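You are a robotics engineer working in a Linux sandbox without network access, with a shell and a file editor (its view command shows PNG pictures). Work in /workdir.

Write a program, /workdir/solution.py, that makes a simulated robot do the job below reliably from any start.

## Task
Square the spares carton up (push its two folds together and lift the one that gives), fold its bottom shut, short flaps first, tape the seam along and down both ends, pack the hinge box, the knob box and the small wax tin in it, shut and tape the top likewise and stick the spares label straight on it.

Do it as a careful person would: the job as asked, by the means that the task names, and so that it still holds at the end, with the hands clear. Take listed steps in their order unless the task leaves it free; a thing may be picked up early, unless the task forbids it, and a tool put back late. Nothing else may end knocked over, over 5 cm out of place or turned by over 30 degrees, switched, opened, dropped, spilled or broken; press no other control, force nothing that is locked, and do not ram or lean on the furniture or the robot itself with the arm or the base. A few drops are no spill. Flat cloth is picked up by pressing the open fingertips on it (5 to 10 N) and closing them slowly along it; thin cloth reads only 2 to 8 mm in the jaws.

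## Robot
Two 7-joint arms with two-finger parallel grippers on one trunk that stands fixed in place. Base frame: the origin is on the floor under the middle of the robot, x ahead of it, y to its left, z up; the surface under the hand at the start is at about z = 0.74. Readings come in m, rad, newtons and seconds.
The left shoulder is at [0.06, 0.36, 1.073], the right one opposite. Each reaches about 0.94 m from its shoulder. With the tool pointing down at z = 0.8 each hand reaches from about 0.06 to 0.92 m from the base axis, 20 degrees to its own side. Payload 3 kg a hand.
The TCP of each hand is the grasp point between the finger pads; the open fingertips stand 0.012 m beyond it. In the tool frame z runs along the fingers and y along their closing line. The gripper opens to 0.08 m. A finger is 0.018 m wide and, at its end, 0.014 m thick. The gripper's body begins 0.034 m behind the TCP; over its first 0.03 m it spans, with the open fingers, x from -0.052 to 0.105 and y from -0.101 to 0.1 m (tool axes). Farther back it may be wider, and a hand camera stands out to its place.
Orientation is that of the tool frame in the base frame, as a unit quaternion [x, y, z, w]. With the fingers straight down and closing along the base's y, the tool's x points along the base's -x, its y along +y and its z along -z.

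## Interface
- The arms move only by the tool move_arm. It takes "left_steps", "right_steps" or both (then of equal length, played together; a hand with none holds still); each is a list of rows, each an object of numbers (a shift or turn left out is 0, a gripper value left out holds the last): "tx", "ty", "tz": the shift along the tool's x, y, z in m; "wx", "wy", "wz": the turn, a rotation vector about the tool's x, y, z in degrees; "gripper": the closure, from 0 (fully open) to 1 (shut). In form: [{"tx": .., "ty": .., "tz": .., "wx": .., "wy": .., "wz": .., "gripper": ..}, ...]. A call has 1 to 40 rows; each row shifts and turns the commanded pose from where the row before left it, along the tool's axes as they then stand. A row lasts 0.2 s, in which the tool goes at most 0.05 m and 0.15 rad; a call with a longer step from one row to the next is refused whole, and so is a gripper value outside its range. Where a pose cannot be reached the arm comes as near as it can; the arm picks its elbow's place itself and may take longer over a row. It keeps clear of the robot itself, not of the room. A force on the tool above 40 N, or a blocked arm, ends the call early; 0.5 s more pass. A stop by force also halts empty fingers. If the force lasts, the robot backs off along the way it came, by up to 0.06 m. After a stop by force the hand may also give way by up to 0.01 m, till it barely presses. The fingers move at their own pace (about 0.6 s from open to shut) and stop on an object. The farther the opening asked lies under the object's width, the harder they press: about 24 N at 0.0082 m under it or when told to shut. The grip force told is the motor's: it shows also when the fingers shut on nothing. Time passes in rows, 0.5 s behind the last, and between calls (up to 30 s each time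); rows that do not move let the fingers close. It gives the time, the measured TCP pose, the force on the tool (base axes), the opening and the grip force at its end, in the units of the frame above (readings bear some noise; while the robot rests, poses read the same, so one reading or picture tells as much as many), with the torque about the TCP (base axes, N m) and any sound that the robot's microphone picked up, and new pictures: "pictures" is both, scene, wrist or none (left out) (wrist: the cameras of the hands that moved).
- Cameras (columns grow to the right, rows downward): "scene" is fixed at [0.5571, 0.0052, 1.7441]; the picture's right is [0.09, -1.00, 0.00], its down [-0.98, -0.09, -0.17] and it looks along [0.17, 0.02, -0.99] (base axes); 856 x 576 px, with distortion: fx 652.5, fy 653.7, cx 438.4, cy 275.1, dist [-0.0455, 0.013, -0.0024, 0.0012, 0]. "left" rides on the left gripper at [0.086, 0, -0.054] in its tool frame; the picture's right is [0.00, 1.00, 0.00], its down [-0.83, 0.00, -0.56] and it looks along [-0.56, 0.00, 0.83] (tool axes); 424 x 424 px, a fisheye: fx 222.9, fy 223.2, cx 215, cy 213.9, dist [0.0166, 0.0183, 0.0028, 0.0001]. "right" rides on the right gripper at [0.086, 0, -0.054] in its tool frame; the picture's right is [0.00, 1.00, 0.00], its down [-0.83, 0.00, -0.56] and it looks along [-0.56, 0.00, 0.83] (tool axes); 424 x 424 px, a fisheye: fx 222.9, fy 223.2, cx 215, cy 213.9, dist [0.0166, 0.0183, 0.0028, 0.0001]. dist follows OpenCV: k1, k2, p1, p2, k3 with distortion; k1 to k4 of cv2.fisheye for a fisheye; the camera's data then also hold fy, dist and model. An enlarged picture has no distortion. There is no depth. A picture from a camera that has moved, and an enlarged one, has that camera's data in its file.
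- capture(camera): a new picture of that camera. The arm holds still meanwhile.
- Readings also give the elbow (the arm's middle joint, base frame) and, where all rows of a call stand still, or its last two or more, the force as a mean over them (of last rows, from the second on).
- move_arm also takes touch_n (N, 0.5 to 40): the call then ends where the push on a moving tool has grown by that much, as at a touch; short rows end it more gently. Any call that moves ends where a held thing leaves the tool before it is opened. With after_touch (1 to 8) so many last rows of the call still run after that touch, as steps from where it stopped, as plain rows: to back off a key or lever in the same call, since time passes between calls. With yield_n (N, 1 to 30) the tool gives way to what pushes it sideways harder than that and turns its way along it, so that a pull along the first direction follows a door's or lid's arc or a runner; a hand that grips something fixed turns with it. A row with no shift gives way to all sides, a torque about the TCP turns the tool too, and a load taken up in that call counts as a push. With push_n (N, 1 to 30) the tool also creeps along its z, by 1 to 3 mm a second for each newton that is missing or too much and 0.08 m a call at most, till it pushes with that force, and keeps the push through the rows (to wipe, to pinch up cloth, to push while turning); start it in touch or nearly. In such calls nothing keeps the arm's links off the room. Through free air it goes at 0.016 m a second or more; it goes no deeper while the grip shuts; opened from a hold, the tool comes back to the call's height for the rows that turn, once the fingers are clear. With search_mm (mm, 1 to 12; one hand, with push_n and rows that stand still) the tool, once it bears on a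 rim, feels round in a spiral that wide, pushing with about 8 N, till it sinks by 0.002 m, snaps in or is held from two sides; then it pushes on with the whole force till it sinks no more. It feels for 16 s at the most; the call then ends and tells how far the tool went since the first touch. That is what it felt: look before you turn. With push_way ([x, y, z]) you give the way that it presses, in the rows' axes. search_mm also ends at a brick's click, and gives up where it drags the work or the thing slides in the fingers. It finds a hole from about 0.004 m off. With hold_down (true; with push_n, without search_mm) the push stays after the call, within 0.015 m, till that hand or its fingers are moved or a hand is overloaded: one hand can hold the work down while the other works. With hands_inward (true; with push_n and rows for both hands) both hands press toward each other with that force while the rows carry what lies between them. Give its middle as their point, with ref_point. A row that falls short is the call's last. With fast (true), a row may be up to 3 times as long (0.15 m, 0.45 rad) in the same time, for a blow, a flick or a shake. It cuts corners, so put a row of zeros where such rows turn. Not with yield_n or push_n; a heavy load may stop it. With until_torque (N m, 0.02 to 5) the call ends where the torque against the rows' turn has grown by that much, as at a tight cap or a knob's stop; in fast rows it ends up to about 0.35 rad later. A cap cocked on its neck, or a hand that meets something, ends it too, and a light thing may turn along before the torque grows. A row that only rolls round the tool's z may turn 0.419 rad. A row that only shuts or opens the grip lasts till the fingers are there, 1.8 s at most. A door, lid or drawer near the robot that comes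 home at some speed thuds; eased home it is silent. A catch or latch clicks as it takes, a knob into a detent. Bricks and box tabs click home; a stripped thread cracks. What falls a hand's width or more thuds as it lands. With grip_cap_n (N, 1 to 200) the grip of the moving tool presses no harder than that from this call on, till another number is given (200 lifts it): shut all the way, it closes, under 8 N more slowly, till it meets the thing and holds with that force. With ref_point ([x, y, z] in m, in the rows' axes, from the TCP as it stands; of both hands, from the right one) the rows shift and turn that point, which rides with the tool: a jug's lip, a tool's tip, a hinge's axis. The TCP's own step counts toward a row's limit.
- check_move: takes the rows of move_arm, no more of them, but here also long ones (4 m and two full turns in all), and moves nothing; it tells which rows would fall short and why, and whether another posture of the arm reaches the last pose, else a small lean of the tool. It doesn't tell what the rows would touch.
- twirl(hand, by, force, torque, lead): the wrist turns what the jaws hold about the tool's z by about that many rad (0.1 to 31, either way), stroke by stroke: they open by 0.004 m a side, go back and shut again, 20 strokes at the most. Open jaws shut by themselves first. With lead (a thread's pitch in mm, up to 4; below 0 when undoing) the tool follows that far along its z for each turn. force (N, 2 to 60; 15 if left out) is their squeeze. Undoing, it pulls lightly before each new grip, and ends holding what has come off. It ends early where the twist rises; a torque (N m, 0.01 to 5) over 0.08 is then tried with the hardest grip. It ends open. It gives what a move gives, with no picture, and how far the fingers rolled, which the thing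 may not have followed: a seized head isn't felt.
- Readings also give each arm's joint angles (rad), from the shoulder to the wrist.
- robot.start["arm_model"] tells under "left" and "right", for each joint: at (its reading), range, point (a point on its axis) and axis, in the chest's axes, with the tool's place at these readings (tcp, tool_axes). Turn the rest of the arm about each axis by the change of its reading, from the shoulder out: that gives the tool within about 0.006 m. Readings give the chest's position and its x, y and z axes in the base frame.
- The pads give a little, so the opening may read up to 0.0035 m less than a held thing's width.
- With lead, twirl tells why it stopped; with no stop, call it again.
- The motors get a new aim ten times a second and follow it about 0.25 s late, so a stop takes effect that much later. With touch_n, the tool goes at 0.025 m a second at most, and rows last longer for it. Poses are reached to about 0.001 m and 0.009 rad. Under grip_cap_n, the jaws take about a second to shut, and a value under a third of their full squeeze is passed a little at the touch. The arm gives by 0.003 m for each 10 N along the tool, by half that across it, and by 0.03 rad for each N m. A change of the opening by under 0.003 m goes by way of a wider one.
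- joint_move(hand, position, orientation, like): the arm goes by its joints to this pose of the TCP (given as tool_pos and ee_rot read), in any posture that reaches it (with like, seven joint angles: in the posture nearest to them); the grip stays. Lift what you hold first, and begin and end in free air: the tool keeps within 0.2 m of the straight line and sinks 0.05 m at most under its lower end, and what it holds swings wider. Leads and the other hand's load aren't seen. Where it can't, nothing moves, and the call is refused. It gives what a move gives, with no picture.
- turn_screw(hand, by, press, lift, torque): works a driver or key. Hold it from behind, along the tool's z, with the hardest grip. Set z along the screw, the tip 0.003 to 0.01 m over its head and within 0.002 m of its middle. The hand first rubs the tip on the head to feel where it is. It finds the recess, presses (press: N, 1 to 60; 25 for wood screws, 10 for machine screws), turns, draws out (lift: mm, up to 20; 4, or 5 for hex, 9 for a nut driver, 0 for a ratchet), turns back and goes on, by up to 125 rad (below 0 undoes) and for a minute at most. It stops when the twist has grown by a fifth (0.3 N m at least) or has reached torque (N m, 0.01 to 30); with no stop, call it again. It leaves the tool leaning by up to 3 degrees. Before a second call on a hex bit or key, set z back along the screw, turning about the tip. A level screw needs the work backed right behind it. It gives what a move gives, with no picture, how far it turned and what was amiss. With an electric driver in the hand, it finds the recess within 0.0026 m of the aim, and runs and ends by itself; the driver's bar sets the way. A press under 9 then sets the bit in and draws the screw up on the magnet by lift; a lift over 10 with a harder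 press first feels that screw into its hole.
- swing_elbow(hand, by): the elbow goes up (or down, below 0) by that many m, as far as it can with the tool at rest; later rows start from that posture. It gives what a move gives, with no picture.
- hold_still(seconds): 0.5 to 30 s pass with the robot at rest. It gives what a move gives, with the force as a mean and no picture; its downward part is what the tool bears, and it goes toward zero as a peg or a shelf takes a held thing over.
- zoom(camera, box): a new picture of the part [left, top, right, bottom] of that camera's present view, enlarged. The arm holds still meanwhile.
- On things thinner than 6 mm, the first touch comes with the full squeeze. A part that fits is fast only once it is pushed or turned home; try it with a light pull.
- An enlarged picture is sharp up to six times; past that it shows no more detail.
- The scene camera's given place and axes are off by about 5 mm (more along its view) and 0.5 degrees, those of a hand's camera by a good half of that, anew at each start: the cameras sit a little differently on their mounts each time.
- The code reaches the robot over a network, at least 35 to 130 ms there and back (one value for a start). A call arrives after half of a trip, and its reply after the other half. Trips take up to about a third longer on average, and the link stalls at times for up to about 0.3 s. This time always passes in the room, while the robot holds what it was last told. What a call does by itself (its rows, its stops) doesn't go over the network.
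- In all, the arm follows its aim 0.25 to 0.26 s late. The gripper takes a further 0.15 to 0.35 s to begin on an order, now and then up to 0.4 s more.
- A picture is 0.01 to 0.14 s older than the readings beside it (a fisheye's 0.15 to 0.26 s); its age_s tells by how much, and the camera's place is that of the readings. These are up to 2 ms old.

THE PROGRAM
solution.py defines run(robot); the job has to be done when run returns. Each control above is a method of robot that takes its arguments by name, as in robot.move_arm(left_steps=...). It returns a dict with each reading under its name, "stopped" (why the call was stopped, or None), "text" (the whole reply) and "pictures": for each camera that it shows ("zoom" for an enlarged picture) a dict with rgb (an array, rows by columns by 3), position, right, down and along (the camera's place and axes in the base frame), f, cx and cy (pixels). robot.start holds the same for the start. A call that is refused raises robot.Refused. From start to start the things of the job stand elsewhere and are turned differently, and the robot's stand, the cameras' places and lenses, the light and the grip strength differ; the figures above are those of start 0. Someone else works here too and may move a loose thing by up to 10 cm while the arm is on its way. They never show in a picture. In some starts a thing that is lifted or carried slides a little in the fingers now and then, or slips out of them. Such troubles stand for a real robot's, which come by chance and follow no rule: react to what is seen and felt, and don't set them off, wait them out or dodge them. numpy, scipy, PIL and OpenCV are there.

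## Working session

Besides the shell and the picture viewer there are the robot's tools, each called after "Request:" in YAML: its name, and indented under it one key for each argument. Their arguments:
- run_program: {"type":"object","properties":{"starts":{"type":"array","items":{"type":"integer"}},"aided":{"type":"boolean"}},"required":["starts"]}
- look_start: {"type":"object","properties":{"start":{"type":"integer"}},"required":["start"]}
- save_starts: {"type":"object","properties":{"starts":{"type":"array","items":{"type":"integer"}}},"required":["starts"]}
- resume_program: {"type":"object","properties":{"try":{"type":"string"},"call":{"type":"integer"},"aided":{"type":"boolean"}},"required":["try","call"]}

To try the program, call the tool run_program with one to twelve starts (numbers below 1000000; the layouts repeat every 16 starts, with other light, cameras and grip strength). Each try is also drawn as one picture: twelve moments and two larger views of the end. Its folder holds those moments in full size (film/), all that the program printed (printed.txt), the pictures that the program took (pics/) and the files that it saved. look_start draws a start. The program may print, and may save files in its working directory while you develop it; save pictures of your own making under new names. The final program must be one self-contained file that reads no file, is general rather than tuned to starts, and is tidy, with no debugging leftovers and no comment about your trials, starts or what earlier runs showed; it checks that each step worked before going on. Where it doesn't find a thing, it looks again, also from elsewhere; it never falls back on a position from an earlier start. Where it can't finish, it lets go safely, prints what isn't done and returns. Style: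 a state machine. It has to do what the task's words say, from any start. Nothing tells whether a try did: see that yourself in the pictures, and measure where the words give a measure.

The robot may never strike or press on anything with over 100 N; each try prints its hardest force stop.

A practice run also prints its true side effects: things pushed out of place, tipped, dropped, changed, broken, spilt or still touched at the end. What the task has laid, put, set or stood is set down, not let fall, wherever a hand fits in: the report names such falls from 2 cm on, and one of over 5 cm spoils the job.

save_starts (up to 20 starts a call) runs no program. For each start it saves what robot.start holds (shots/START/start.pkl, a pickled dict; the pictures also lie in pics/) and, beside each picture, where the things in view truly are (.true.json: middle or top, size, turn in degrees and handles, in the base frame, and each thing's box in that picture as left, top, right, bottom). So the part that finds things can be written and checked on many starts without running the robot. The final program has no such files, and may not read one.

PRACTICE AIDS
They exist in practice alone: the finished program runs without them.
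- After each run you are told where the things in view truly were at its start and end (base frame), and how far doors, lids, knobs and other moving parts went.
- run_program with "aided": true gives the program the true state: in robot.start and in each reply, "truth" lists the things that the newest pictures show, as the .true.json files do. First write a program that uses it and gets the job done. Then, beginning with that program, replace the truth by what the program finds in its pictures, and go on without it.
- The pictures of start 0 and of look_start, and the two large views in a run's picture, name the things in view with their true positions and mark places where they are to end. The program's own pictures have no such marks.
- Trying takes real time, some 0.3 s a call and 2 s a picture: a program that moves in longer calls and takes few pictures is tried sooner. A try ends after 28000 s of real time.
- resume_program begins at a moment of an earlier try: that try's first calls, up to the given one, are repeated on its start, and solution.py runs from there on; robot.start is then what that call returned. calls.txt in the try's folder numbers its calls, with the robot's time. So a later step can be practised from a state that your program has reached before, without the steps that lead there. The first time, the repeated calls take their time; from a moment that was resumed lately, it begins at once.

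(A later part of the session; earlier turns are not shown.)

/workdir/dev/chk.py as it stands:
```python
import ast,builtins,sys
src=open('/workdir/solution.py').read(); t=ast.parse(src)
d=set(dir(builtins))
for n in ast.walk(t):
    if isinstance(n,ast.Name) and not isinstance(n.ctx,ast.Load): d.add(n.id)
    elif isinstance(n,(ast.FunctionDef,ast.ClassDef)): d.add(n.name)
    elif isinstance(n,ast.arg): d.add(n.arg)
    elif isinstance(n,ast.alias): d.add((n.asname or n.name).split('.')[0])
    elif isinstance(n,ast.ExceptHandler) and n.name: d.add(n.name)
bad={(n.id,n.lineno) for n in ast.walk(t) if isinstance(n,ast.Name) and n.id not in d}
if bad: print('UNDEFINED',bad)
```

```bash
cd /workdir; sed -n 400,780p src/p3.py; cat dev/harness.py dev/b.py dev/lg.py
```

```text
    def square_up(self):
        """Pushes the two folds together, lifts the left one, which gives, and works the tube past square."""
        flat = standing(*self.places[FLAT])

        def at_folds(gap, left_height=0.0, right_height=0.0):
            return (on_fold(flat, 1, [0, 0.19 + gap, 0.003 + left_height], 5),
                    on_fold(flat, -1, [0, -0.19 - gap, 0.0095 + right_height], 7))

        self.both([at_folds(0.012, 0.035, 0.035)], width=0.04)
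        self.both([at_folds(0.012)], step=0.008)
        self.both([at_folds(0.009)], step=0.008)
        self.both([at_folds(-0.012)], step=0.004)
        if min(side * self.arms.force(hand)[1] for hand, side in SIDE.items()) < 8:
            self.both([at_folds(0.012)], step=0.008)
            raise Setback("the fingers missed the folds")
        self.both([at_folds(-0.0125, 0.03)], step=0.004)
        self.both([on_folds(flat, *row) for row in (
            (-0.03, 11, 6, 0.007, 5, 12), (-0.03, 15, 13, 0.005, 10, 20), (-0.03, 21, 21, 0.004, 16, 28),
            (-0.03, 28, 28, 0.003, 22, 35), (-0.03, 36, 35, 0.002, 28, 40), (-0.03, 45, 43, 0.002, 33, 44),
            (-0.03, 54, 50, 0.002, 38, 45), (-0.03, 68, 67, 0.002, 45, 45))], step=0.014)
        self.both([on_folds(flat, -0.04, 50, 52, 0.001, 35, 45), on_folds(flat, -0.06, 35, 50, 0.001, 28, 45)], step=0.014)
        left, right = on_folds(flat, -0.09, 5, 50, 0.001, 22, 45)
        self.both([on_folds(flat, -0.08, 20, 50, 0.001, 24, 45), (left, right)], step=0.014)
        self.arms.move(right=shifted(right, [0, -0.06, -0.01]), step=0.008)
        self.arms.move(left=shifted(left, [0, 0.03, 0]), step=0.008)
        self.both([(pose([0.6, self.places[FLAT][1] + 0.26, 1.02], down(45)),
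                    pose([0.6, self.places[FLAT][1] - 0.3, 1.05], down(-45)))])
        x, y, yaw, _ = self.places[FLAT]
        self.inspect(Carton("lying", x, y - 0.03, yaw, shear=55))
        return self.stand_up

    def stand_up(self):
        """Pinches the upper bottom flap and tips the tube away from the robot, so that it stands bottom up."""
        tube = self.carton
        height = 2 * HALF_WIDTH * sin(tube.shear) + 1.5 * BOARD
        hinge, pivot = np.array([-0.051, -HALF_WIDTH * cos(tube.shear), height]), np.array([0.13, 0, 0])
        start = np.array([tube.x, tube.y, tube.yaw])
        end = np.array([STATION_X - 0.133 - height / 2, self.station_y, 0])

        def tipped(angle):
            rotation = rot(Y, angle / 2 - 45) @ down(90)
            spot = pivot + rot(Y, angle) @ (hinge - pivot) - 0.062 * rotation[:, 2]
            return standing(*(start + (end - start) * angle / 90)) @ pose(spot, rotation)

        pinch = standing(*start) @ pose(hinge + [-0.052, 0, 0.003], rot(Y, -45) @ down(90))
        self.stand_by("left")
        self.arms.move(right=[shifted(pinch, [-0.06, 0, 0.08]), shifted(pinch, [-0.06, 0, 0])], width=0.056)
        self.arms.move(right=pinch, step=0.015)
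        if not 0.0015 < self.arms.grip("right", 0) < 0.012:
            self.arms.grip("right", 0.056)
            self.arms.move(right=shifted(pinch, [-0.06, 0, 0]), step=0.015)
            raise Setback("the fingers missed the flap")
        self.arms.move(right=[tipped(angle) for angle in (0, 10, 20, 30, 45, 60, 75, 90)], step=0.025)
        self.arms.grip("right", 0.04)
        self.inspect(Carton("inverted", STATION_X + 0.025, self.station_y + 0.02, -95, shear=tube.shear, back=-8))
        if self.carton.posture != "inverted":
            raise Setback("the tube did not stand up")
        self.tick_off("square the carton up")
        return self.fold_short_flaps

    def fold_short_flaps(self):
        """Folds both short flaps in at once, well past level; that also pulls the tube square."""
        carton = self.carton

        def hands(fold, radius, off=0.0):
            squared = np.interp(fold, (0, 10, 20, 32, 45, 60, 75), (0, 0.1, 0.35, 0.6, 0.83, 0.93, 1))
            shear = carton.shear + squared * (90 - carton.shear)
            return [on_short_flap(carton, side, shear, fold, radius, off) for side in (1, -1)]

        ready = hands(0, 0.055, 0.02)
        self.both([[raised(hand, 0.05) for hand in ready], ready], width=OPEN)
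        self.both([hands(*row) for row in ((0, 0.055), (10, 0.055), (20, 0.055), (32, 0.055), (45, 0.055), (60, 0.053),
                                           (75, 0.05), (90, 0.048), (105, 0.048), (118, 0.05))], step=0.007)
        self.both([hands(105, 0.048), hands(90, 0.048), hands(70, 0.048), [raised(hand, 0.06) for hand in hands(70, 0.048)]],
                  step=0.012)
        self.inspect(replace(carton, shear=88, ends=(67, 67)))
        if abs(self.carton.shear - 90) > 10 or min(self.carton.ends) < 40:
            raise Setback("the short flaps did not stay folded")
        return self.turn_lengthwise

    def swivel(self, y, yaw):
        """Slides and turns the standing carton to a place by its front flap."""
        for _ in range(3):
            carton = self.carton
            start, end = np.array([carton.x, carton.y, carton.yaw]), np.array([STATION_X, y, yaw])
            if np.linalg.norm(end[:2] - start[:2]) < 0.02 and abs(end[2] - start[2]) < 6:
                return
            pinch = pose([0, -HALF_WIDTH - BOARD / 2, carton.long_hinge + 0.065], down(180))
            way = [standing(*(start + share * (end - start))) @ pinch for share in np.linspace(0, 1, 8)]
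            self.stand_by("left")
            self.arms.move(right=raised(way[0], 0.06), width=0.045)
            self.arms.move(right=way[0], step=0.015)
            if not 0.0015 < self.arms.grip("right", 0) < 0.012:
                raise Setback("the fingers missed the flap")
            self.arms.move(right=way, step=0.02, turn=0.1)
            self.arms.grip("right", 0.04)
            self.inspect(replace(carton, x=STATION_X, y=y, yaw=yaw))
        raise Setback("the carton will not turn")

    def turn_lengthwise(self):
        """Turns the seam to point away from the robot, the way that the tape will run."""
        self.swivel(min(self.station_y, max(self.station_y - 0.05, 0)), 0)
        return self.spread_back_flap if self.carton.back > -18 else self.fold_long_flaps

    def spread_back_flap(self):
        """Bends the back flap outward to make room for a hand, while the other hand steadies the carton."""
        carton = self.carton

        def hands(back, front, back_off=0.0, front_off=0.0):
            return (on_long_flap(carton, 1, back, 0.066, 12, back_off, inside=True),
                    on_long_flap(carton, -1, front, 0.045, 8, front_off, inside=True))

        ready = hands(max(carton.back, 0), max(carton.front, 0), 0.008, 0.012)
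        self.both([[raised(hand, 0.06) for hand in ready], ready], width=0.04)
        self.both([hands(*row) for row in ((0, 2), (-15, -5), (-30, -6), (-45, -6), (-65, -5))], step=0.012)
        self.both([hands(-65, 0, 0.04, 0.008)], step=0.012)
        self.inspect(replace(carton, front=-2, back=-29))
        if self.carton.back > -15:
            raise Setback("the back flap did not stay spread")
        return self.pack if self.unpacked and carton.posture == "upright" else self.fold_long_flaps

    def fold_long_flaps(self):
        """Holds the short flaps down till the front flap lies over them, then folds both long flaps flat."""
        carton = self.carton

        def holder(height, y=0.02):
            return carton.frame @ touching([0, y, carton.short_hinge + BOARD + height], down(-90))

        self.both([(holder(0.09), on_front_edge(carton, carton.front, 0.13)),
                   (holder(0.045), on_front_edge(carton, carton.front, 0.095))], width={"left": OPEN, "right": 0.04})
        self.arms.move(left=holder(-0.002), step=0.012)
        self.arms.move(right=[on_front_edge(carton, carton.front, radius) for radius in (0.09, 0.079)], step=0.006)
        self.arms.move(right=[on_front_edge(carton, fold, 0.078) for fold in (12, 24, 36)], step=0.008)
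        self.arms.move(left=[holder(0.02, 0.028), holder(0.06, 0.06), holder(0.1, 0.14)], step=0.015)
        ready = on_long_flap(carton, 1, carton.back, 0.07, 38, 0.015)
        self.both([(shifted(ready, [0, 0.02, 0.05]), self.arms.aim["right"]), (ready, on_long_flap(carton, -1, 38, 0.072, 34))],
                  width=0.04)
        self.arms.move(left=[on_long_flap(carton, 1, fold, 0.07, 38) for fold in (carton.back, -10, 10, 25, 40)], step=0.01)

        def hands(fold, radius, lean, off):
            return [on_long_flap(carton, side, fold, radius, lean, off) for side in (1, -1)]

        self.both([hands(55, 0.066, 40, 0), hands(70, 0.06, 40, -0.001), hands(80, 0.055, 40, -0.002),
                   hands(90, 0.052, 40, -0.003)], step=0.008)
        self.both([hands(70, 0.06, 40, 0), hands(45, 0.065, 40, 0.01), hands(20, 0.1, 30, 0.02)], step=0.02)
        self.inspect(replace(carton, shear=90, front=45, back=45, ends=(87, 87)))
        if min(self.carton.front, self.carton.back) < 30:
            raise Setback("the long flaps did not stay folded")
        self.tick_off("fold the top shut" if carton.posture == "upright" else "fold the bottom shut")
        return self.tape_seam

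    def hold_shut(self):
        """Comes down astride the seam with the left hand, closing its fingers as the flaps sink."""
        carton, radius = self.carton, 0.066

        def astride(height):
            return carton.frame @ touching([-0.035, 0, carton.top + height], rot(Y, -20) @ down(0), across=FINGER_HALF_WIDTH)

        def width(fold):
            return 2 * (HALF_WIDTH - radius * sin(fold) + BOARD * cos(fold))

        self.arms.move(left=[astride(0.11), astride(0.067)], width=width(40))
        for fold in (44, 54, 66, 80):
            self.arms.move(left=astride(radius * cos(fold)), step=0.005, width=width(fold))
        self.arms.press("left", astride(-0.005), 17)

    def over_gun_place(self):
        return pose([0.6, self.places[GUN][1] + 0.06, 1.03], down(0))

    def put_gun_back(self):
        if self.arms.at("right")[2, 2] > -0.5:
            self.arms.move(right=with_gun(self.carton, -0.04, 0.08, 45, -0.12), step=0.03, turn=0.1)
            self.arms.move(right=self.over_gun_place(), step=0.03, turn=0.1)
        self.set_down("right", self.places[GUN])

    def tape_seam(self):
        """Rolls the gun up the far wall, along the seam and down the near wall, and tips it to cut the tape."""
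        carton, arms = self.carton, self.arms

        def gun(x, height, slope, y=0.0):
            return with_gun(carton, x, height, slope, y)

        def beside_seam(height):
            return carton.frame @ touching([0, 0.06, carton.top + height], rot(X, -42) @ down(-90), across=FINGER_HALF_WIDTH)

        self.hold_shut()
        self.pick_up("right", GUN, lambda place: standing(*place) @ GUN_GRASP, 0.022)
        arms.move(right=[aloft(arms.at("right"), 0.97), self.over_gun_place(), gun(0.145, 0.06, 45, -0.2), gun(0.145, 0.04, 92)],
                  step=0.03, turn=0.1)
        arms.move(right=gun(0.138, -0.053, 92), step=0.02)
        arms.sounds = ""
        for wall in (0.12, 0.117, 0.114):
            arms.move(right=gun(wall, -0.053, 92), step=0.004)
            if "rip" in arms.sounds:
                break
        else:
            arms.move(right=gun(0.145, -0.053, 92), step=0.01)
            raise Setback("the tape did not take")
        corner = [gun(wall - 0.0085 + 0.008 * cos(angle), 0.001 + 0.008 * sin(angle), 92) for angle in (0, 30, 60, 90)]
        arms.move(right=[gun(wall, -0.001, 92), *corner, gun(0.1, 0.009, 92)], step=0.006)
        arms.move(right=gun(0.06, 0.009, 85), step=0.008)
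        arms.move(left=[shifted(arms.aim["left"], [-0.01, 0, 0.05]), shifted(beside_seam(0.05), [-0.04, 0.03, 0]), beside_seam(0.02)])
        arms.press("left", beside_seam(-0.004), 16)
        arms.move(right=[gun(-0.02, 0.007, 55), gun(-0.1, 0.003, 22)], step=0.015)
        arms.move(right=[gun(x, height, 22) for x, height in ((-0.112, 0.003), (-0.122, 0), (-0.127, -0.007), (-0.124, -0.016),
                                                              (-0.119, -0.02))], step=0.003)
        arms.move(right=gun(-0.119, -0.053, 22), step=0.006)
        arms.sounds = ""
        for slope in (40, 50, 56, 62, 70):
            arms.move(right=gun(-0.12 - 0.00045 * max(slope - 50, 0), -0.053, slope), step=0.008)
            if "snap" in arms.sounds:
                break
        arms.move(right=gun(-0.16, -0.053, slope), step=0.008)
        arms.move(right=gun(-0.16, 0.06, 55), left=shifted(arms.aim["left"], [0, 0.04, 0.1]))
        self.put_gun_back()
        self.inspect(replace(carton, front=90, back=90, ends=(90, 90)))
        if min(self.carton.front, self.carton.back) < 75:
            raise Setback("the tape does not hold the flaps")
        self.tick_off("tape the top" if carton.posture == "upright" else "tape the bottom")
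        return self.fetch_label if carton.posture == "upright" else self.turn_over

    def turn_over(self):
        """Squeezes the carton between both hands, lifts it and rolls it over onto its taped bottom."""
        carton, middle = self.carton, 0.075
        grip = carton.top - middle + 0.002

        def hands(*args):
            return on_long_walls(carton, *args)

        self.both([[carton.frame @ pose([0, 0.17 * side, 0.3], down(-90 * side)) for side in (1, -1)],
                   hands(0.22, -180, -38, 0.04), hands(grip, -180, -38, 0.02)], width=OPEN)
        self.both([hands(grip, -180, -38, -0.005)], step=0.005)
        self.both([hands(grip + 0.03, -180, -38, -0.005)], step=0.01)
        self.both([hands(0.2, -180, 0, -0.0045)], step=0.02, turn=0.08)
        self.both([hands(0.2, roll, 0, -0.0045) for roll in (-135, -90, -45, 0)], turn=0.12)
        self.both([hands(middle + 0.03, 0, 24, -0.0045)], step=0.02, turn=0.08)
        self.both([hands(middle - 0.005, 0, 24, -0.0045)], touch_n=3)
        apart = [shifted(self.arms.at(hand), [0, 0.03 * side, 0.005]) for hand, side in SIDE.items()]
        self.both([apart], step=0.008)
        self.both([[raised(hand, 0.1) for hand in apart],
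                   [carton.frame @ pose([0, 0.22 * side, 0.3], down(70 * side)) for side in (1, -1)]])
        self.inspect(Carton("upright", carton.x, carton.y, carton.yaw))
        if self.carton.posture != "upright":
            raise Setback("the carton did not turn over")
        return self.spread_back_flap

    def pack(self):
        """Puts the next item on the carton's floor: the boxes go to the two ends and the tin between them."""
        item, carton, arms = self.unpacked[0], self.carton, self.arms
        x, roll = {KNOBS: (0, 25), HINGES: (0.005, -10), TIN: (0, 0)}[item]
        self.stand_by("right")
        self.pick_up("left", item, lambda place: self.grasp_for("left", item, place, 10), item.size[1])
        floor = item.size[2] + 0.025 * abs(sin(roll))
        arms.move(left=[aloft(arms.at("left"), TABLE + 0.26), in_carton(carton, x, 0.26, roll), in_carton(carton, x, 0.2, roll)],
                  step=0.03)
        arms.move(left=in_carton(carton, x, floor - 0.004, roll), touch_n=4)
        if arms.at("left")[2, 3] > TABLE + floor + 0.045:
            raise Setback(f"the {item.name} does not go in")
        self.release("left")
        self.unpacked.remove(item)
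        if item is not TIN:
            self.push_to_end(0 if item is KNOBS else 22)
        arms.move(left=[raised(arms.at("left"), 0.02), in_carton(carton, 0, 0.21, 0)], step=0.02)
        self.inspect()
        if self.unpacked:
            return self.pack
        self.tick_off("pack the carton")
        return self.turn_crosswise

    def push_to_end(self, roll):
        """Gets the shut fingers down beside the box just packed and opens them in the middle of the carton."""
        carton, arms = self.carton, self.arms
        arms.move(left=[raised(arms.at("left"), 0.03), in_carton(carton, 0, 0.072, roll)], step=0.012)
        arms.grip("left", 0)
        if arms.move(left=in_carton(carton, 0, 0.036, roll), touch_n=6) and arms.at("left")[2, 3] > TABLE + 0.044:
            return
        if not arms.move(left=in_carton(carton, 0, 0.036, 0), touch_n=10):
            arms.grip("left", OPEN)
            arms.grip("left", 0.05)

    def turn_crosswise(self):
        """Turns the carton so that each hand has a short flap before it."""
        if abs(self.carton.yaw + 90) > 20:
            self.swivel(self.station_y, -90)
        return self.fold_short_flaps

    def fetch_label(self):
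        """Scoops up the end of the label that stands out of its feeder, pinches it and draws the label off."""
        def hand(place, x, height, width=0.05):
            return pinching(standing(*place[:2], place[2] + 90, TABLE + FEEDER_HEIGHT), x, height, 60, width)

        self.stand_by("left")
        place = self.close_in("right", LABEL, lambda place: backed(hand(place, -0.05, 0), 0.13), 0.05)
        self.arms.move(right=[hand(place, -0.075, height) for height in (0.03, -0.014)], step=0.012)
        self.arms.move(right=[hand(place, -0.049, -0.014), hand(place, -0.039, 0.014)], step=0.006)
        for width in (0.036, 0.022, 0.008, 0):
            self.arms.move(right=hand(place, -0.039, 0.014, width), width=width)
        self.arms.move(right=hand(place, -0.06, 0.06, 0), step=0.012)
        if LABEL.fit(self.views(right=hand(place, -0.09, 0.16, 0)), place)[1] > 0.6:
            raise Setback("the label stayed in its feeder")
        return self.stick_label

    def stick_label(self):
        """Lays the label along the front flap, its far end first, and presses it on from there."""
        carton, arms = self.carton, self.arms
        frame = carton.frame @ pose([0, -HALF_WIDTH / 2, carton.top])
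        arms.move(right=[pinching(frame, -0.002, height, 45) for height in (0.16, 0.1)], step=0.03)
        self.views(left=gaze(frame[:3, 3] + [0, 0, 0.04], -90, 50, 0.3))
        arms.move(right=[pinching(frame, x, height, 45) for x, height in (
            (-0.002, 0.076), (-0.008, 0.07), (-0.022, 0.048), (-0.032, 0.02))], step=0.006)
        arms.rest("left", "right", pictures="wrist")
        for width in (0.012, 0.024):
            arms.move(right=pinching(frame, -0.032, 0.02, 45, width), width=width)
        arms.rest("left", "right", pictures="wrist")
        arms.move(right=pinching(frame, -0.06, 0.016, 45, 0.024), step=0.004)
        arms.rest("left", "right", pictures="wrist")
        arms.move(right=pinching(frame, -0.09, 0.016, 45, 0.024), step=0.006)
        arms.rest("left", "right", pictures="wrist")
        arms.move(right=pinching(frame, -0.11, 0.06, 45, 0.024), step=0.012)
        self.stand_by("left")
        return self.press_label

    def press_label(self):
        carton, arms = self.carton, self.arms
        frame = carton.frame @ pose([0, -HALF_WIDTH / 2, carton.top])

        def dab(x, height):
            return frame @ touching([x, 0, height], down(0))

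        arms.move(right=[dab(-0.03, 0.08), dab(0.048, 0.03)], width=0.03)
        for x in np.linspace(0.048, -0.048, 7):
            arms.move(right=[dab(x, 0.012), dab(x, -0.004)], step=0.006)
            arms.move(right=dab(x, 0.012), step=0.01)
        views = self.inspect()
        middle = carry(self.carton.frame, [0, -HALF_WIDTH / 2, self.carton.top])
        place, score = LABEL.fit(views, [*middle[:2], self.carton.yaw - 90, middle[2] - FEEDER_HEIGHT])
        if score < 0.4 or abs(wrap(place[2] - self.carton.yaw + 90)) > 8:
            raise Setback("the label is not seen to sit straight")
        self.tick_off("stick the label on")
        self.stand_by(*SIDE)
        return None

    def take_stock(self):
        """After a setback: finds the loose things again, sees how far the carton has got and goes on from there."""
        if self.station_y is None:
            return self.survey
        self.find([GUN, *self.unpacked])
        if self.carton is None:
            x, y, yaw, _ = self.places[FLAT]
            try:
                self.inspect(Carton("lying", x, y - 0.03, yaw, shear=55))
            except Setback:
                self.find([FLAT])
                return self.clear_space
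        else:
            self.inspect(*self.carton.sequels())
        carton = self.carton
        upright = carton.posture == "upright"
        if carton.posture == "lying":
            return self.stand_up
        self.tick_off("square the carton up")
        if min(carton.front, carton.back) > 75:
            return self.fetch_label if upright else self.turn_over
        if min(carton.front, carton.back) > 30:
            return self.tape_seam
        if upright and self.unpacked:
            return self.pack if carton.back < -15 else self.spread_back_flap
        return self.turn_lengthwise if min(carton.ends) > 40 else self.turn_crosswise


def run(robot):
    Job(robot).run()


# ---- development harness
import pickle as _pk, base64 as _b64
_RESUME = None
_STOP = None
_log = open("log.txt", "w", buffering=1)
np.set_printoptions(precision=3, suppress=True, linewidth=200)
_THINGS = {t.name: t for t in (*ITEMS, GUN, LABEL, FLAT)}


class _Proxy:
    def __init__(s, robot):
        s.r, s.start, s.Refused, s.n, s.last, s.truth, s.joints = robot, robot.start, robot.Refused, 0, robot.start, [], []

    def __getattr__(s, name):
        def call(**kw):
            import sys
            f, chain = sys._getframe(1), []
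            while f and f.f_code.co_name != "step":
                if f.f_code.co_name not in ("play", "move", "both"): chain.append(f"{f.f_code.co_name}:{f.f_lineno}")
                f = f.f_back
            s.n += 1
            r = s.last = getattr(s.r, name)(**kw)
            o = f"  {s.n} t{r['time']:.0f} {'<'.join(chain[:3])}"
            for h in SIDE:
                if h + "_steps" in kw:
                    o += f" {h[0].upper()}{np.array(r[h + '_tool_pos'])} f{np.round(r[h + '_ft_force'], 1)} w{r[h + '_grip_width'] * 1000:.1f}"
            if name == "joint_move": o += f" JM {np.round(kw['like'], 1)} -> {np.round(r[kw['hand'] + '_joint angles'], 1)}"
            if r.get("heard"): o += " HEARD " + str(r["heard"])[:60]
            if r["stopped"]: o += " TOUCH" + r["stopped"][14:18] if "as much" in r["stopped"] else " STOP " + r["stopped"][11:100]
            for k in r:
                if k not in s.start and k not in ("heard", "stopped", "text", "pictures", "truth") and not any(w in k for w in ("mean", "allow", "stops so", "stopped in")): o += f" [{k[:90]}: {str(r[k])[:40]}]"
            s.joints.append((s.n, r["time"], {k: r[k] for k in r if "joint angles" in k or "elbow" in k or "tool_pos" in k or "ee_rot" in k or "moment" in k}))
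            _pk.dump(s.joints, open("joints.pkl", "wb"))
            if kw.get("pictures") and r.get("truth"):
                s.truth.append((s.n, r["truth"])); _pk.dump(s.truth, open("truth.pkl", "wb"))
            print(o, file=_log)
            return r
        return call


def _enc(v):
    if isinstance(v, Thing): return ("T", v.name)
    if isinstance(v, Carton): return ("C", v.posture, [float(x) for x in v.numbers()])
    if isinstance(v, dict): return ("D", [(_enc(k), _enc(x)) for k, x in v.items()])
    if isinstance(v, np.ndarray): return ("A", v.tolist())
    if isinstance(v, (list, tuple)): return ("L" if isinstance(v, list) else "U", [_enc(x) for x in v])
    return ("V", float(v) if isinstance(v, np.floating) else v)


def _dec(v):
    k = v[0]
    if k == "T": return _THINGS[v[1]]
    if k == "C": return Carton(v[1], 0, 0, 0).adjusted(v[2])
    if k == "D": return {_dec(a): _dec(b) for a, b in v[1]}
    if k == "A": return np.array(v[1])
    if k in "LU": return (list if k == "L" else tuple)(_dec(x) for x in v[1])
    return v[1]


_fit = fit
def fit(views, colour, model, guess, *a, **k):
    n, sc = _fit(views, colour, model, guess, *a, **k)
    if sc > 0.45: print(f"    fit {colour} {n[:8]} score {sc:.2f} from {np.array(guess[:3])}", file=_log)
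    return n, sc


class _Dev(Job):
    def step(s, state):
        p = s.arms.robot
        name = state.__name__
        if name == _STOP: return None
        print(f"STATE {name} after call {p.n} t{p.last['time']:.0f} {s.carton.posture if s.carton else ''}", file=_log)
        d = {k: v for k, v in s.__dict__.items() if k not in ("arms",) and not callable(v)}
        with open("states.txt", "a") as f: print(repr((p.n, name, _enc(d), _enc(s.arms.aim), _enc(s.arms.load))), file=f)
        try:
            return state()
        except Exception as e:
            print(f"SETBACK {name}: {e!r}", file=_log)
            raise


def run(robot):
    p = _Proxy(robot)
    job = _Dev(p)
    if _RESUME:
        p.n, name, d, aim, load = _RESUME
        job.__dict__.update(_dec(d)); job.arms.aim, job.arms.load = _dec(aim), _dec(load)
        first = getattr(job, name)
        def survey():
            del job.survey
            return first
        job.survey = survey
    job.run()
# b.py [final | RUN CALL [state] ] [stop=STATE] : build solution.py
import sys,glob,subprocess,ast
a=[x for x in sys.argv[1:] if '=' not in x]; o=dict(x.split('=') for x in sys.argv[1:] if '=' in x)
s=''.join(open(f'/workdir/src/p{i}.py').read()+('\n' if i<3 else '') for i in (1,2,3))
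if a[:1]!=['final']:
    h=open('/workdir/dev/harness.py').read()
    if a:
        rows=[ast.literal_eval(l) for l in open(f'/workdir/runs/{a[0]}/states.txt')]
        r=list([r for r in rows if r[0]==int(a[1])][-1])
        if len(a)>2: r[1]=a[2]
        h=h.replace('_RESUME = None','_RESUME = '+repr(tuple(r))); print('resume at',r[:2])
    if 'stop' in o: h=h.replace('_STOP = None',f'_STOP = {o["stop"]!r}')
    if 'extra' in o: h+=open('/workdir/dev/'+o['extra']).read()
    s+=h
open('/workdir/solution.py','w').write(s); subprocess.run(['python3','/workdir/dev/chk.py'])
# lg.py RUN from to  | lg.py RUN s (summary)
import sys,re
L=open(f'/workdir/runs/{sys.argv[1]}/log.txt').read().splitlines(); n=0
def c(l):
    l=re.sub(r' \[stop(s so|ped in).*','',l); l=re.sub(r'(:\d+)?<(tape_seam|pack|run|swivel|turn_lengthwise):\d+','',l)
    l=re.sub(r' \[(left|right) joints allow.*?\]\]','',l); l=re.sub(r'\[ +','[',l); l=re.sub(r' +\]',']',l); l=re.sub(r' +',' ',l); l=re.sub(r'(?<![0-9])0\.(?=\d)','.',l)
    l=re.sub(r'STOP stopped in row (\d+) \((.)\w+ hand\): the force on the tool changed by as much',r'TOUCH\2\1',l); l=l.replace('STOP stopped in ','STOP ')
    l=re.sub(r'(rest|grip|views|press):\d+<',r'\1<',l); l=re.sub(r'<(clear_space|table_views):\d+','',l); return l.strip()
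for l in L:
    m=re.match(r'  (\d+) t',l)
    if m: n=int(m[1])
    if sys.argv[2]=='s':
        if l.startswith('STATE'): print(l.split()[1]+'@'+l.split()[4],end=' ')
        elif 'SETBACK' in l or ('STOP' in l and 'as much' not in l) or 'outside' in l: print('\n  ',c(l)[:230])
    elif sys.argv[2]=='f':
        if 'fit '+(sys.argv[3] if sys.argv[3:] else '') in l: print(n,c(l))
    elif int(sys.argv[2])<=n<=int(sys.argv[3]) and 'rest:' not in l.split('<')[0]+'' or (int(sys.argv[2])<=n<=int(sys.argv[3]) and 'views' not in l): print(c(l)[:200])
print()
```

```bash
cd /workdir; ls runs | tail -12; for r in runs/036*; do echo == $r; python3 dev/lg.py $(basename $r) s; done
```

```text
030_start9
031_start9
032_start9
033_start9
034_start9
035_start9
036_start200
036_start205
036_start208
036_start209
036_start213
036_start219
== runs/036_start200
survey@0 clear_space@6 clear_space@18 clear_space@29 place_flat@29 square_up@37 stand_up@50 fold_short_flaps@60 turn_lengthwise@65 spread_back_flap@74 fold_long_flaps@79 
   86 t211 fold_long_flaps:1106 L[.642 .026 .991] f[-1. 4.2 .3] w39.8 STOP row 12 (left hand): the force on the tool passed its limit at 41 N (the readings are from

   SETBACK fold_long_flaps: Setback('the arm stopped in row 12 (left hand): the force on the tool passed its limit at 41 N (the readings are from after the stop); the commanded pose is now the measured one')
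take_stock@88 turn_lengthwise@92 spread_back_flap@92 fold_long_flaps@98 tape_seam@110 turn_over@150 spread_back_flap@161 pack@167 pack@186 pack@205 turn_crosswise@218 fold_short_flaps@227 turn_lengthwise@232 fold_long_flaps@240 tape_seam@251 
   272 t684 tape_seam:1170 L[.599 .035 .909] f[.2 -1.1 -.1] w31.2 STOP row 15 (left hand): the arm was blocked; the commanded pose is now the measured one [the left forearm leant on something, up to 34 N:] [hardest press of base, tru

   SETBACK tape_seam: Setback('the arm stopped in row 15 (left hand): the arm was blocked; the commanded pose is now the measured one')

   273 t685 let_go L[.597 .033 .916] f[-.3 -.1 -.4] w31.2 STOP row 2 (left hand): the arm was blocked (forearm on something outside); the commanded pose [the left forearm leant on something, up to 40 N:] [hardest press of base, trunk
take_stock@280 
   281 t706 views<table_views<find:736 L[.596 .03 .925] f[.4 .1 -.1] w31.2 R[.729 -.601 .873] f[.6 -.6 2.7] w38.1 STOP row 2 (left hand): the arm was blocked; the commanded pose is now the measured one [the left forearm leant on some

   SETBACK take_stock: Setback('the arm stopped in row 2 (left hand): the arm was blocked; the commanded pose is now the measured one')

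   282 t707 let_go L[.596 .03 .932] f[-.5 -.5 .4] w31.2 STOP row 2 (left hand): the arm was blocked; the commanded pose is now the measured one [the left forearm leant on something, up to 19 N:] [hardest press of base, trunk or arm s
take_stock@283 
   284 t711 views<table_views<find:736 L[.594 .029 .936] f[-.5 .4 -.4] w31.2 R[.728 -.601 1.07] f[-.7 -.3 .3] w38.1 STOP row 2 (left hand): the arm was blocked; the commanded pose is now the measured one [the left forearm leant on so

   SETBACK take_stock: Setback('the arm stopped in row 2 (left hand): the arm was blocked; the commanded pose is now the measured one')

   285 t712 let_go L[.594 .027 .95] f[-.6 -.4 -.4] w31.2 STOP row 3 (left hand): the arm was blocked; the commanded pose is now the measured one [the left forearm leant on something, up to 15 N:] [hardest press of base, trunk or arm 
take_stock@286 
   287 t714 views<table_views<find:736 L[.593 .025 .959] f[.1 -.2 0.] w31.2 R[.728 -.6 1.071] f[.4 -.1 .3] w38.1 STOP row 2 (left hand): the arm was blocked; the commanded pose is now the measured one [the left forearm leant on somet

   SETBACK take_stock: Setback('the arm stopped in row 2 (left hand): the arm was blocked; the commanded pose is now the measured one')

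   288 t715 let_go L[.592 .024 .971] f[.1 0. .4] w31.2 STOP row 3 (left hand): the arm was blocked; the commanded pose is now the measured one [the left forearm leant on something, up to 23 N:] [hardest press of base, trunk or arm so
take_stock@289 
   290 t717 views<table_views<find:736 L[.591 .023 .978] f[.9 0. .1] w31.2 R[.728 -.601 1.071] f[.2 .2 -.4] w38.1 STOP row 2 (left hand): the arm was blocked; the commanded pose is now the measured one [the left forearm leant on some

   SETBACK take_stock: Setback('the arm stopped in row 2 (left hand): the arm was blocked; the commanded pose is now the measured one')

   291 t718 let_go L[.59 .021 .994] f[-.7 -.2 -1.3] w31.2 STOP row 3 (left hand): the arm was blocked; the commanded pose is now the measured one [the left forearm leant on something, up to 18 N:] [hardest press of base, trunk or arm

== runs/036_start205
survey@0 clear_space@6 clear_space@18 clear_space@27 clear_space@38 place_flat@38 square_up@47 stand_up@60 fold_short_flaps@70 turn_lengthwise@75 spread_back_flap@84 fold_long_flaps@89 tape_seam@101 turn_over@142 spread_back_flap@153 pack@158 pack@177 
   186 t469 pack:1224 L[.663 -.067 .785] f[-3.2 .6 -4.5] w47.8 STOP row 6 (left hand): the arm was blocked (forearm on something outside); the commanded pose [the left forearm leant on something, up to 45 N:] [hardest press of base, 

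   SETBACK pack: Setback('the arm stopped in row 6 (left hand): the arm was blocked (forearm on something outside); the commanded pose is now the measured one')
take_stock@192 pack@196 
   205 t528 pack:1224 L[.664 -.059 .783] f[-1.1 2.4 -2.] w47.7 STOP row 7 (left hand): the arm was blocked (forearm on something outside); the commanded pose [the left forearm leant on something, up to 44 N:] [hardest press of base, 

   SETBACK pack: Setback('the arm stopped in row 7 (left hand): the arm was blocked (forearm on something outside); the commanded pose is now the measured one')
take_stock@211 pack@216 
   225 t589 pack:1224 L[.666 -.054 .783] f[0. -.4 -1.4] w47.8 STOP row 6 (left hand): the arm was blocked (forearm on something outside); the commanded pose [the left forearm leant on something, up to 39 N:] [hardest press of base, t

   SETBACK pack: Setback('the arm stopped in row 6 (left hand): the arm was blocked (forearm on something outside); the commanded pose is now the measured one')
take_stock@231 pack@236 
   245 t649 pack:1224 L[.666 -.048 .784] f[-.8 1. -1.6] w47.8 STOP row 6 (left hand): the arm was blocked (forearm on something outside); the commanded pose [the left forearm leant on something, up to 44 N:] [hardest press of base, t

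   SETBACK pack: Setback('the arm stopped in row 6 (left hand): the arm was blocked (forearm on something outside); the commanded pose is now the measured one')

== runs/036_start208
survey@0 clear_space@6 clear_space@17 clear_space@28 clear_space@39 clear_space@50 place_flat@50 square_up@58 stand_up@72 fold_short_flaps@82 turn_lengthwise@87 spread_back_flap@96 fold_long_flaps@101 
   108 t245 fold_long_flaps:1106 L[.643 .136 .994] f[.5 4.2 -.3] w39.8 STOP row 10 (left hand): the force on the tool passed its limit at 46 N (the readings are from

   SETBACK fold_long_flaps: Setback('the arm stopped in row 10 (left hand): the force on the tool passed its limit at 46 N (the readings are from after the stop); the commanded pose is now the measured one')
take_stock@110 turn_lengthwise@116 spread_back_flap@124 fold_long_flaps@129 tape_seam@141 turn_over@181 spread_back_flap@192 pack@197 pack@216 pack@236 turn_crosswise@249 fold_short_flaps@257 turn_lengthwise@262 fold_long_flaps@270 tape_seam@282 fetch_label@322 stick_label@334 press_label@348 
== runs/036_start209
survey@0 clear_space@6 clear_space@18 clear_space@29 clear_space@40 place_flat@40 square_up@48 stand_up@62 
   SETBACK stand_up: Setback('the fingers missed the flap')
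take_stock@70 stand_up@75 fold_short_flaps@84 turn_lengthwise@89 spread_back_flap@97 fold_long_flaps@102 
   110 t264 fold_long_flaps:1111 L[.65 .001 .955] f[-.2 5.6 1.9] w39.7 R[.649 -.082 .962] f[1.3 -8.1 3.2] w40.3 STOP row 11 (left hand): the force on the tool passed its limit at 41 N (the readings are from

   SETBACK fold_long_flaps: Setback('the arm stopped in row 11 (left hand): the force on the tool passed its limit at 41 N (the readings are from after the stop); the commanded pose is now the measured one')
take_stock@112 turn_lengthwise@116 spread_back_flap@124 fold_long_flaps@129 
   SETBACK fold_long_flaps: Setback('the long flaps did not stay folded')
take_stock@143 turn_lengthwise@147 
   SETBACK turn_lengthwise: Setback('the fingers missed the flap')
take_stock@153 turn_lengthwise@158 
   SETBACK turn_lengthwise: Setback('the fingers missed the flap')
take_stock@164 turn_lengthwise@169 
   SETBACK turn_lengthwise: Setback('the fingers missed the flap')
take_stock@175 turn_lengthwise@180 
   SETBACK turn_lengthwise: Setback('the fingers missed the flap')

== runs/036_start213
survey@0 clear_space@6 clear_space@17 clear_space@26 clear_space@37 clear_space@48 place_flat@48 square_up@57 stand_up@71 fold_short_flaps@80 turn_lengthwise@85 spread_back_flap@94 fold_long_flaps@99 tape_seam@111 turn_over@151 spread_back_flap@162 pack@167 pack@187 pack@206 turn_crosswise@219 fold_short_flaps@227 turn_lengthwise@233 fold_long_flaps@242 tape_seam@254 
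   268 t649 pick_up R[.663 -.41 .828] f[-.7 0. -.8] w.2 STOP row 7 (right hand): the held thing left the tool; the commanded pose is now the measured

   SETBACK tape_seam: Setback('the arm stopped in row 7 (right hand): the held thing left the tool; the commanded pose is now the measured one')
take_stock@270 tape_seam@274 fetch_label@315 stick_label@327 press_label@341 
== runs/036_start219
survey@0 clear_space@6 clear_space@17 place_flat@17 square_up@25 stand_up@38 fold_short_flaps@47 turn_lengthwise@52 spread_back_flap@61 fold_long_flaps@66 tape_seam@77 
   SETBACK tape_seam: Setback('the tape did not take')

   101 t232 put_gun_back:1140<let_go R[.64 -.126 1.113] f[-1.7 -1.7 -3.7] w22.1 STOP row 9 (left hand): the force on the tool passed its limit at 40 N (the readings are from
take_stock@101 
   SETBACK take_stock: Setback('the tape gun is not to be seen')
take_stock@113 tape_seam@117 
   SETBACK tape_seam: Setback('the tape did not take')

   141 t321 put_gun_back:1140<let_go R[.539 -.143 1.122] f[2.3 -.3 -4.8] w22.2 STOP row 10 (left hand): the force on the tool passed its limit at 44 N (the readings are from
take_stock@141 
   SETBACK take_stock: Setback('the tape gun is not to be seen')
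take_stock@153 
   SETBACK take_stock: Setback('the carton is not as it should be')
take_stock@162 
   SETBACK take_stock: Setback('the carton is not as it should be')
```

```bash
cd /workdir; python3 dev/lg.py 036_start200 76 88; echo; python3 dev/lg.py 036_start208 98 110; grep -h "86 t211" runs/036_start200/log.txt; grep -h "108 t245" runs/036_start208/log.txt; ls runs/036_start200 runs/036_start200/pics | head -70
```

```text
76 t187 spread_back_flap:1083 L[.638 .085 .965] f[-.7 -1.8 4.2] w39.8 R[.639 -.124 .981] f[-.1 2.4 1.5] w39.9
77 t189 spread_back_flap:1084 L[.638 .068 .998] f[.4 .1 .3] w39.7 R[.638 -.113 .98] f[.2 -.1 0.] w39.9
78 t191 views<inspect:760<spread_back_flap:1085 L[.552 .104 1.175] f[.2 .1 -.6] w39.7 R[.552 -.199 1.176] f[-.3 -.2 -.4] w39.9
fit shaded card [.638 -.045 -.109 86.267 -9.169 -26.685 56.866 67.189] score .69 from [.639 -.048 -.099]
fit shaded card [.638 -.045 -.145 86.303 -9.321 -26.591 56.602 67.213] score .68 from [.639 -.048 -.099]
fit shaded card [.638 -.045 -.112 86.268 -9.179 -26.683 56.847 67.186] score .69 from [.638 -.045 -.109]
fit shaded card [.638 -.045 -.147 86.306 -9.321 -26.59 56.589 67.218] score .69 from [.638 -.045 -.109]
STATE fold_long_flaps after call 79 t192 inverted
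80 t196 fold_long_flaps:1097 L[.639 -.025 .978] f[.2 -.4 -.2] w79.8 R[.639 -.148 1.025] f[-.1 -.6 .4] w39.9
81 t198 fold_long_flaps:1099 L[.639 -.025 .934] f[-.7 .3 3.4] w79.7
82 t199 fold_long_flaps:1100 R[.638 -.147 1.01] f[-.1 -.4 2.3] w39.9
83 t202 fold_long_flaps:1101 R[.639 -.089 1.] f[.7 -3.6 6.8] w39.9
84 t205 fold_long_flaps:1102 L[.639 .095 1.035] f[.4 -.3 -.5] w79.8
85 t208 fold_long_flaps:1104 L[.638 .098 .98] f[-.1 .1 -.5] w39.7 R[.638 -.098 .989] f[-.2 -1.4 3.5] w39.9
86 t211 fold_long_flaps:1106 L[.642 .026 .991] f[-1. 4.2 .3] w39.8 STOP row 12 (left hand): the force on the tool passed its limit at 41 N (the readings are from
SETBACK fold_long_flaps: Setback('the arm stopped in row 12 (left hand): the force on the tool passed its limit at 41 N (the readings are from after the stop); the commanded pose is now the measured o
87 t213 let_go L[.643 .025 1.069] f[.4 -.5 -.4] w39.7
88 t214 let_go R[.644 -.116 1.07] f[-.3 .2 0.] w40.2
STATE take_stock after call 88 t214 inverted


98 t221 spread_back_flap:1083 L[.64 .174 .966] f[-.5 -2.6 4.8] w39.6 R[.639 -.036 .98] f[-.4 3.2 .6] w40.3
99 t223 spread_back_flap:1084 L[.639 .157 1.] f[-.1 -.5 .8] w39.6 R[.639 -.024 .98] f[.5 -.6 .9] w40.3
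100 t225 views<inspect:760<spread_back_flap:1085 L[.552 .192 1.174] f[.2 -.2 -.3] w39.6 R[.552 -.111 1.175] f[-.7 -.5 -.1] w40.3
fit shaded card [.639 .046 -.046 86.306 -8.364 -26.597 58.705 67.769] score .79 from [.639 .04 -.139]
fit shaded card [.639 .046 -.059 86.322 -8.486 -26.515 58.565 67.835] score .79 from [.639 .04 -.139]
fit shaded card [.639 .046 -.048 86.313 -8.384 -26.588 58.676 67.773] score .79 from [.639 .046 -.046]
fit shaded card [.639 .046 -.058 86.315 -8.487 -26.514 58.532 67.83] score .79 from [.639 .046 -.046]
STATE fold_long_flaps after call 101 t226 inverted
102 t229 fold_long_flaps:1097 L[.64 .066 .979] f[.1 -.4 -.9] w79.6 R[.638 -.057 1.026] f[.5 -.6 .4] w40.3
103 t231 fold_long_flaps:1099 L[.638 .065 .934] f[-.8 .5 4.3] w79.6
104 t233 fold_long_flaps:1100 R[.64 -.054 1.01] f[-.2 -.5 .9] w40.3
105 t236 fold_long_flaps:1101 R[.639 .001 1.] f[2.1 -3.7 9.] w40.3
106 t240 fold_long_flaps:1102 L[.638 .186 1.034] f[.1 -.1 -.3] w79.6
107 t242 fold_long_flaps:1104 L[.639 .187 .98] f[.1 0. -.3] w39.7 R[.638 -.008 .986] f[.1 -1.3 2.] w40.2
108 t245 fold_long_flaps:1106 L[.643 .136 .994] f[.5 4.2 -.3] w39.8 STOP row 10 (left hand): the force on the tool passed its limit at 46 N (the readings are from
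SETBACK fold_long_flaps: Setback('the arm stopped in row 10 (left hand): the force on the tool passed its limit at 46 N (the readings are from after the stop); the commanded pose is now the measured o
109 t247 let_go L[.643 .135 1.07] f[.8 -.4 1.5] w39.8
110 t248 let_go R[.646 -.028 1.071] f[-.4 -.2 -.1] w40.2
STATE take_stock after call 110 t248 inverted

  86 t211 fold_long_flaps:1106 L[0.642 0.026 0.991] f[-1.   4.2  0.3] w39.8 STOP row 12 (left hand): the force on the tool passed its limit at 41 N (the readings are from
  108 t245 fold_long_flaps:1106 L[0.643 0.136 0.994] f[ 0.5  4.2 -0.3] w39.8 STOP row 10 (left hand): the force on the tool passed its limit at 46 N (the readings are from
runs/036_start200:
calls.txt
film
film.png
joints.pkl
log.txt
pics
printed.txt
solution.py
states.txt
truth.pkl

runs/036_start200/pics:
000_left.json
000_left.png
000_right.json
000_right.png
000_scene.json
000_scene.png
002_left.json
002_left.png
002_right.json
002_right.png
005_left.json
005_left.png
005_right.json
005_right.png
008_left.json
008_left.png
008_right.json
008_right.png
013_left.json
013_left.png
028_left.json
028_left.png
041_left.json
041_left.png
041_right.json
041_right.png
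049_left.json
049_left.png
049_right.json
049_right.png
067_left.json
067_left.png
067_right.json
067_right.png
078_left.json
078_left.png
078_right.json
078_right.png
086_left.json
086_left.png
086_right.json
086_right.png
096_left.json
096_left.png
096_right.json
096_right.png
103_left.json
103_left.png
103_right.json
103_right.png
116_left.json
116_left.png
116_right.json
116_right.png
119_left.json
119_left.png
119_right.json
```

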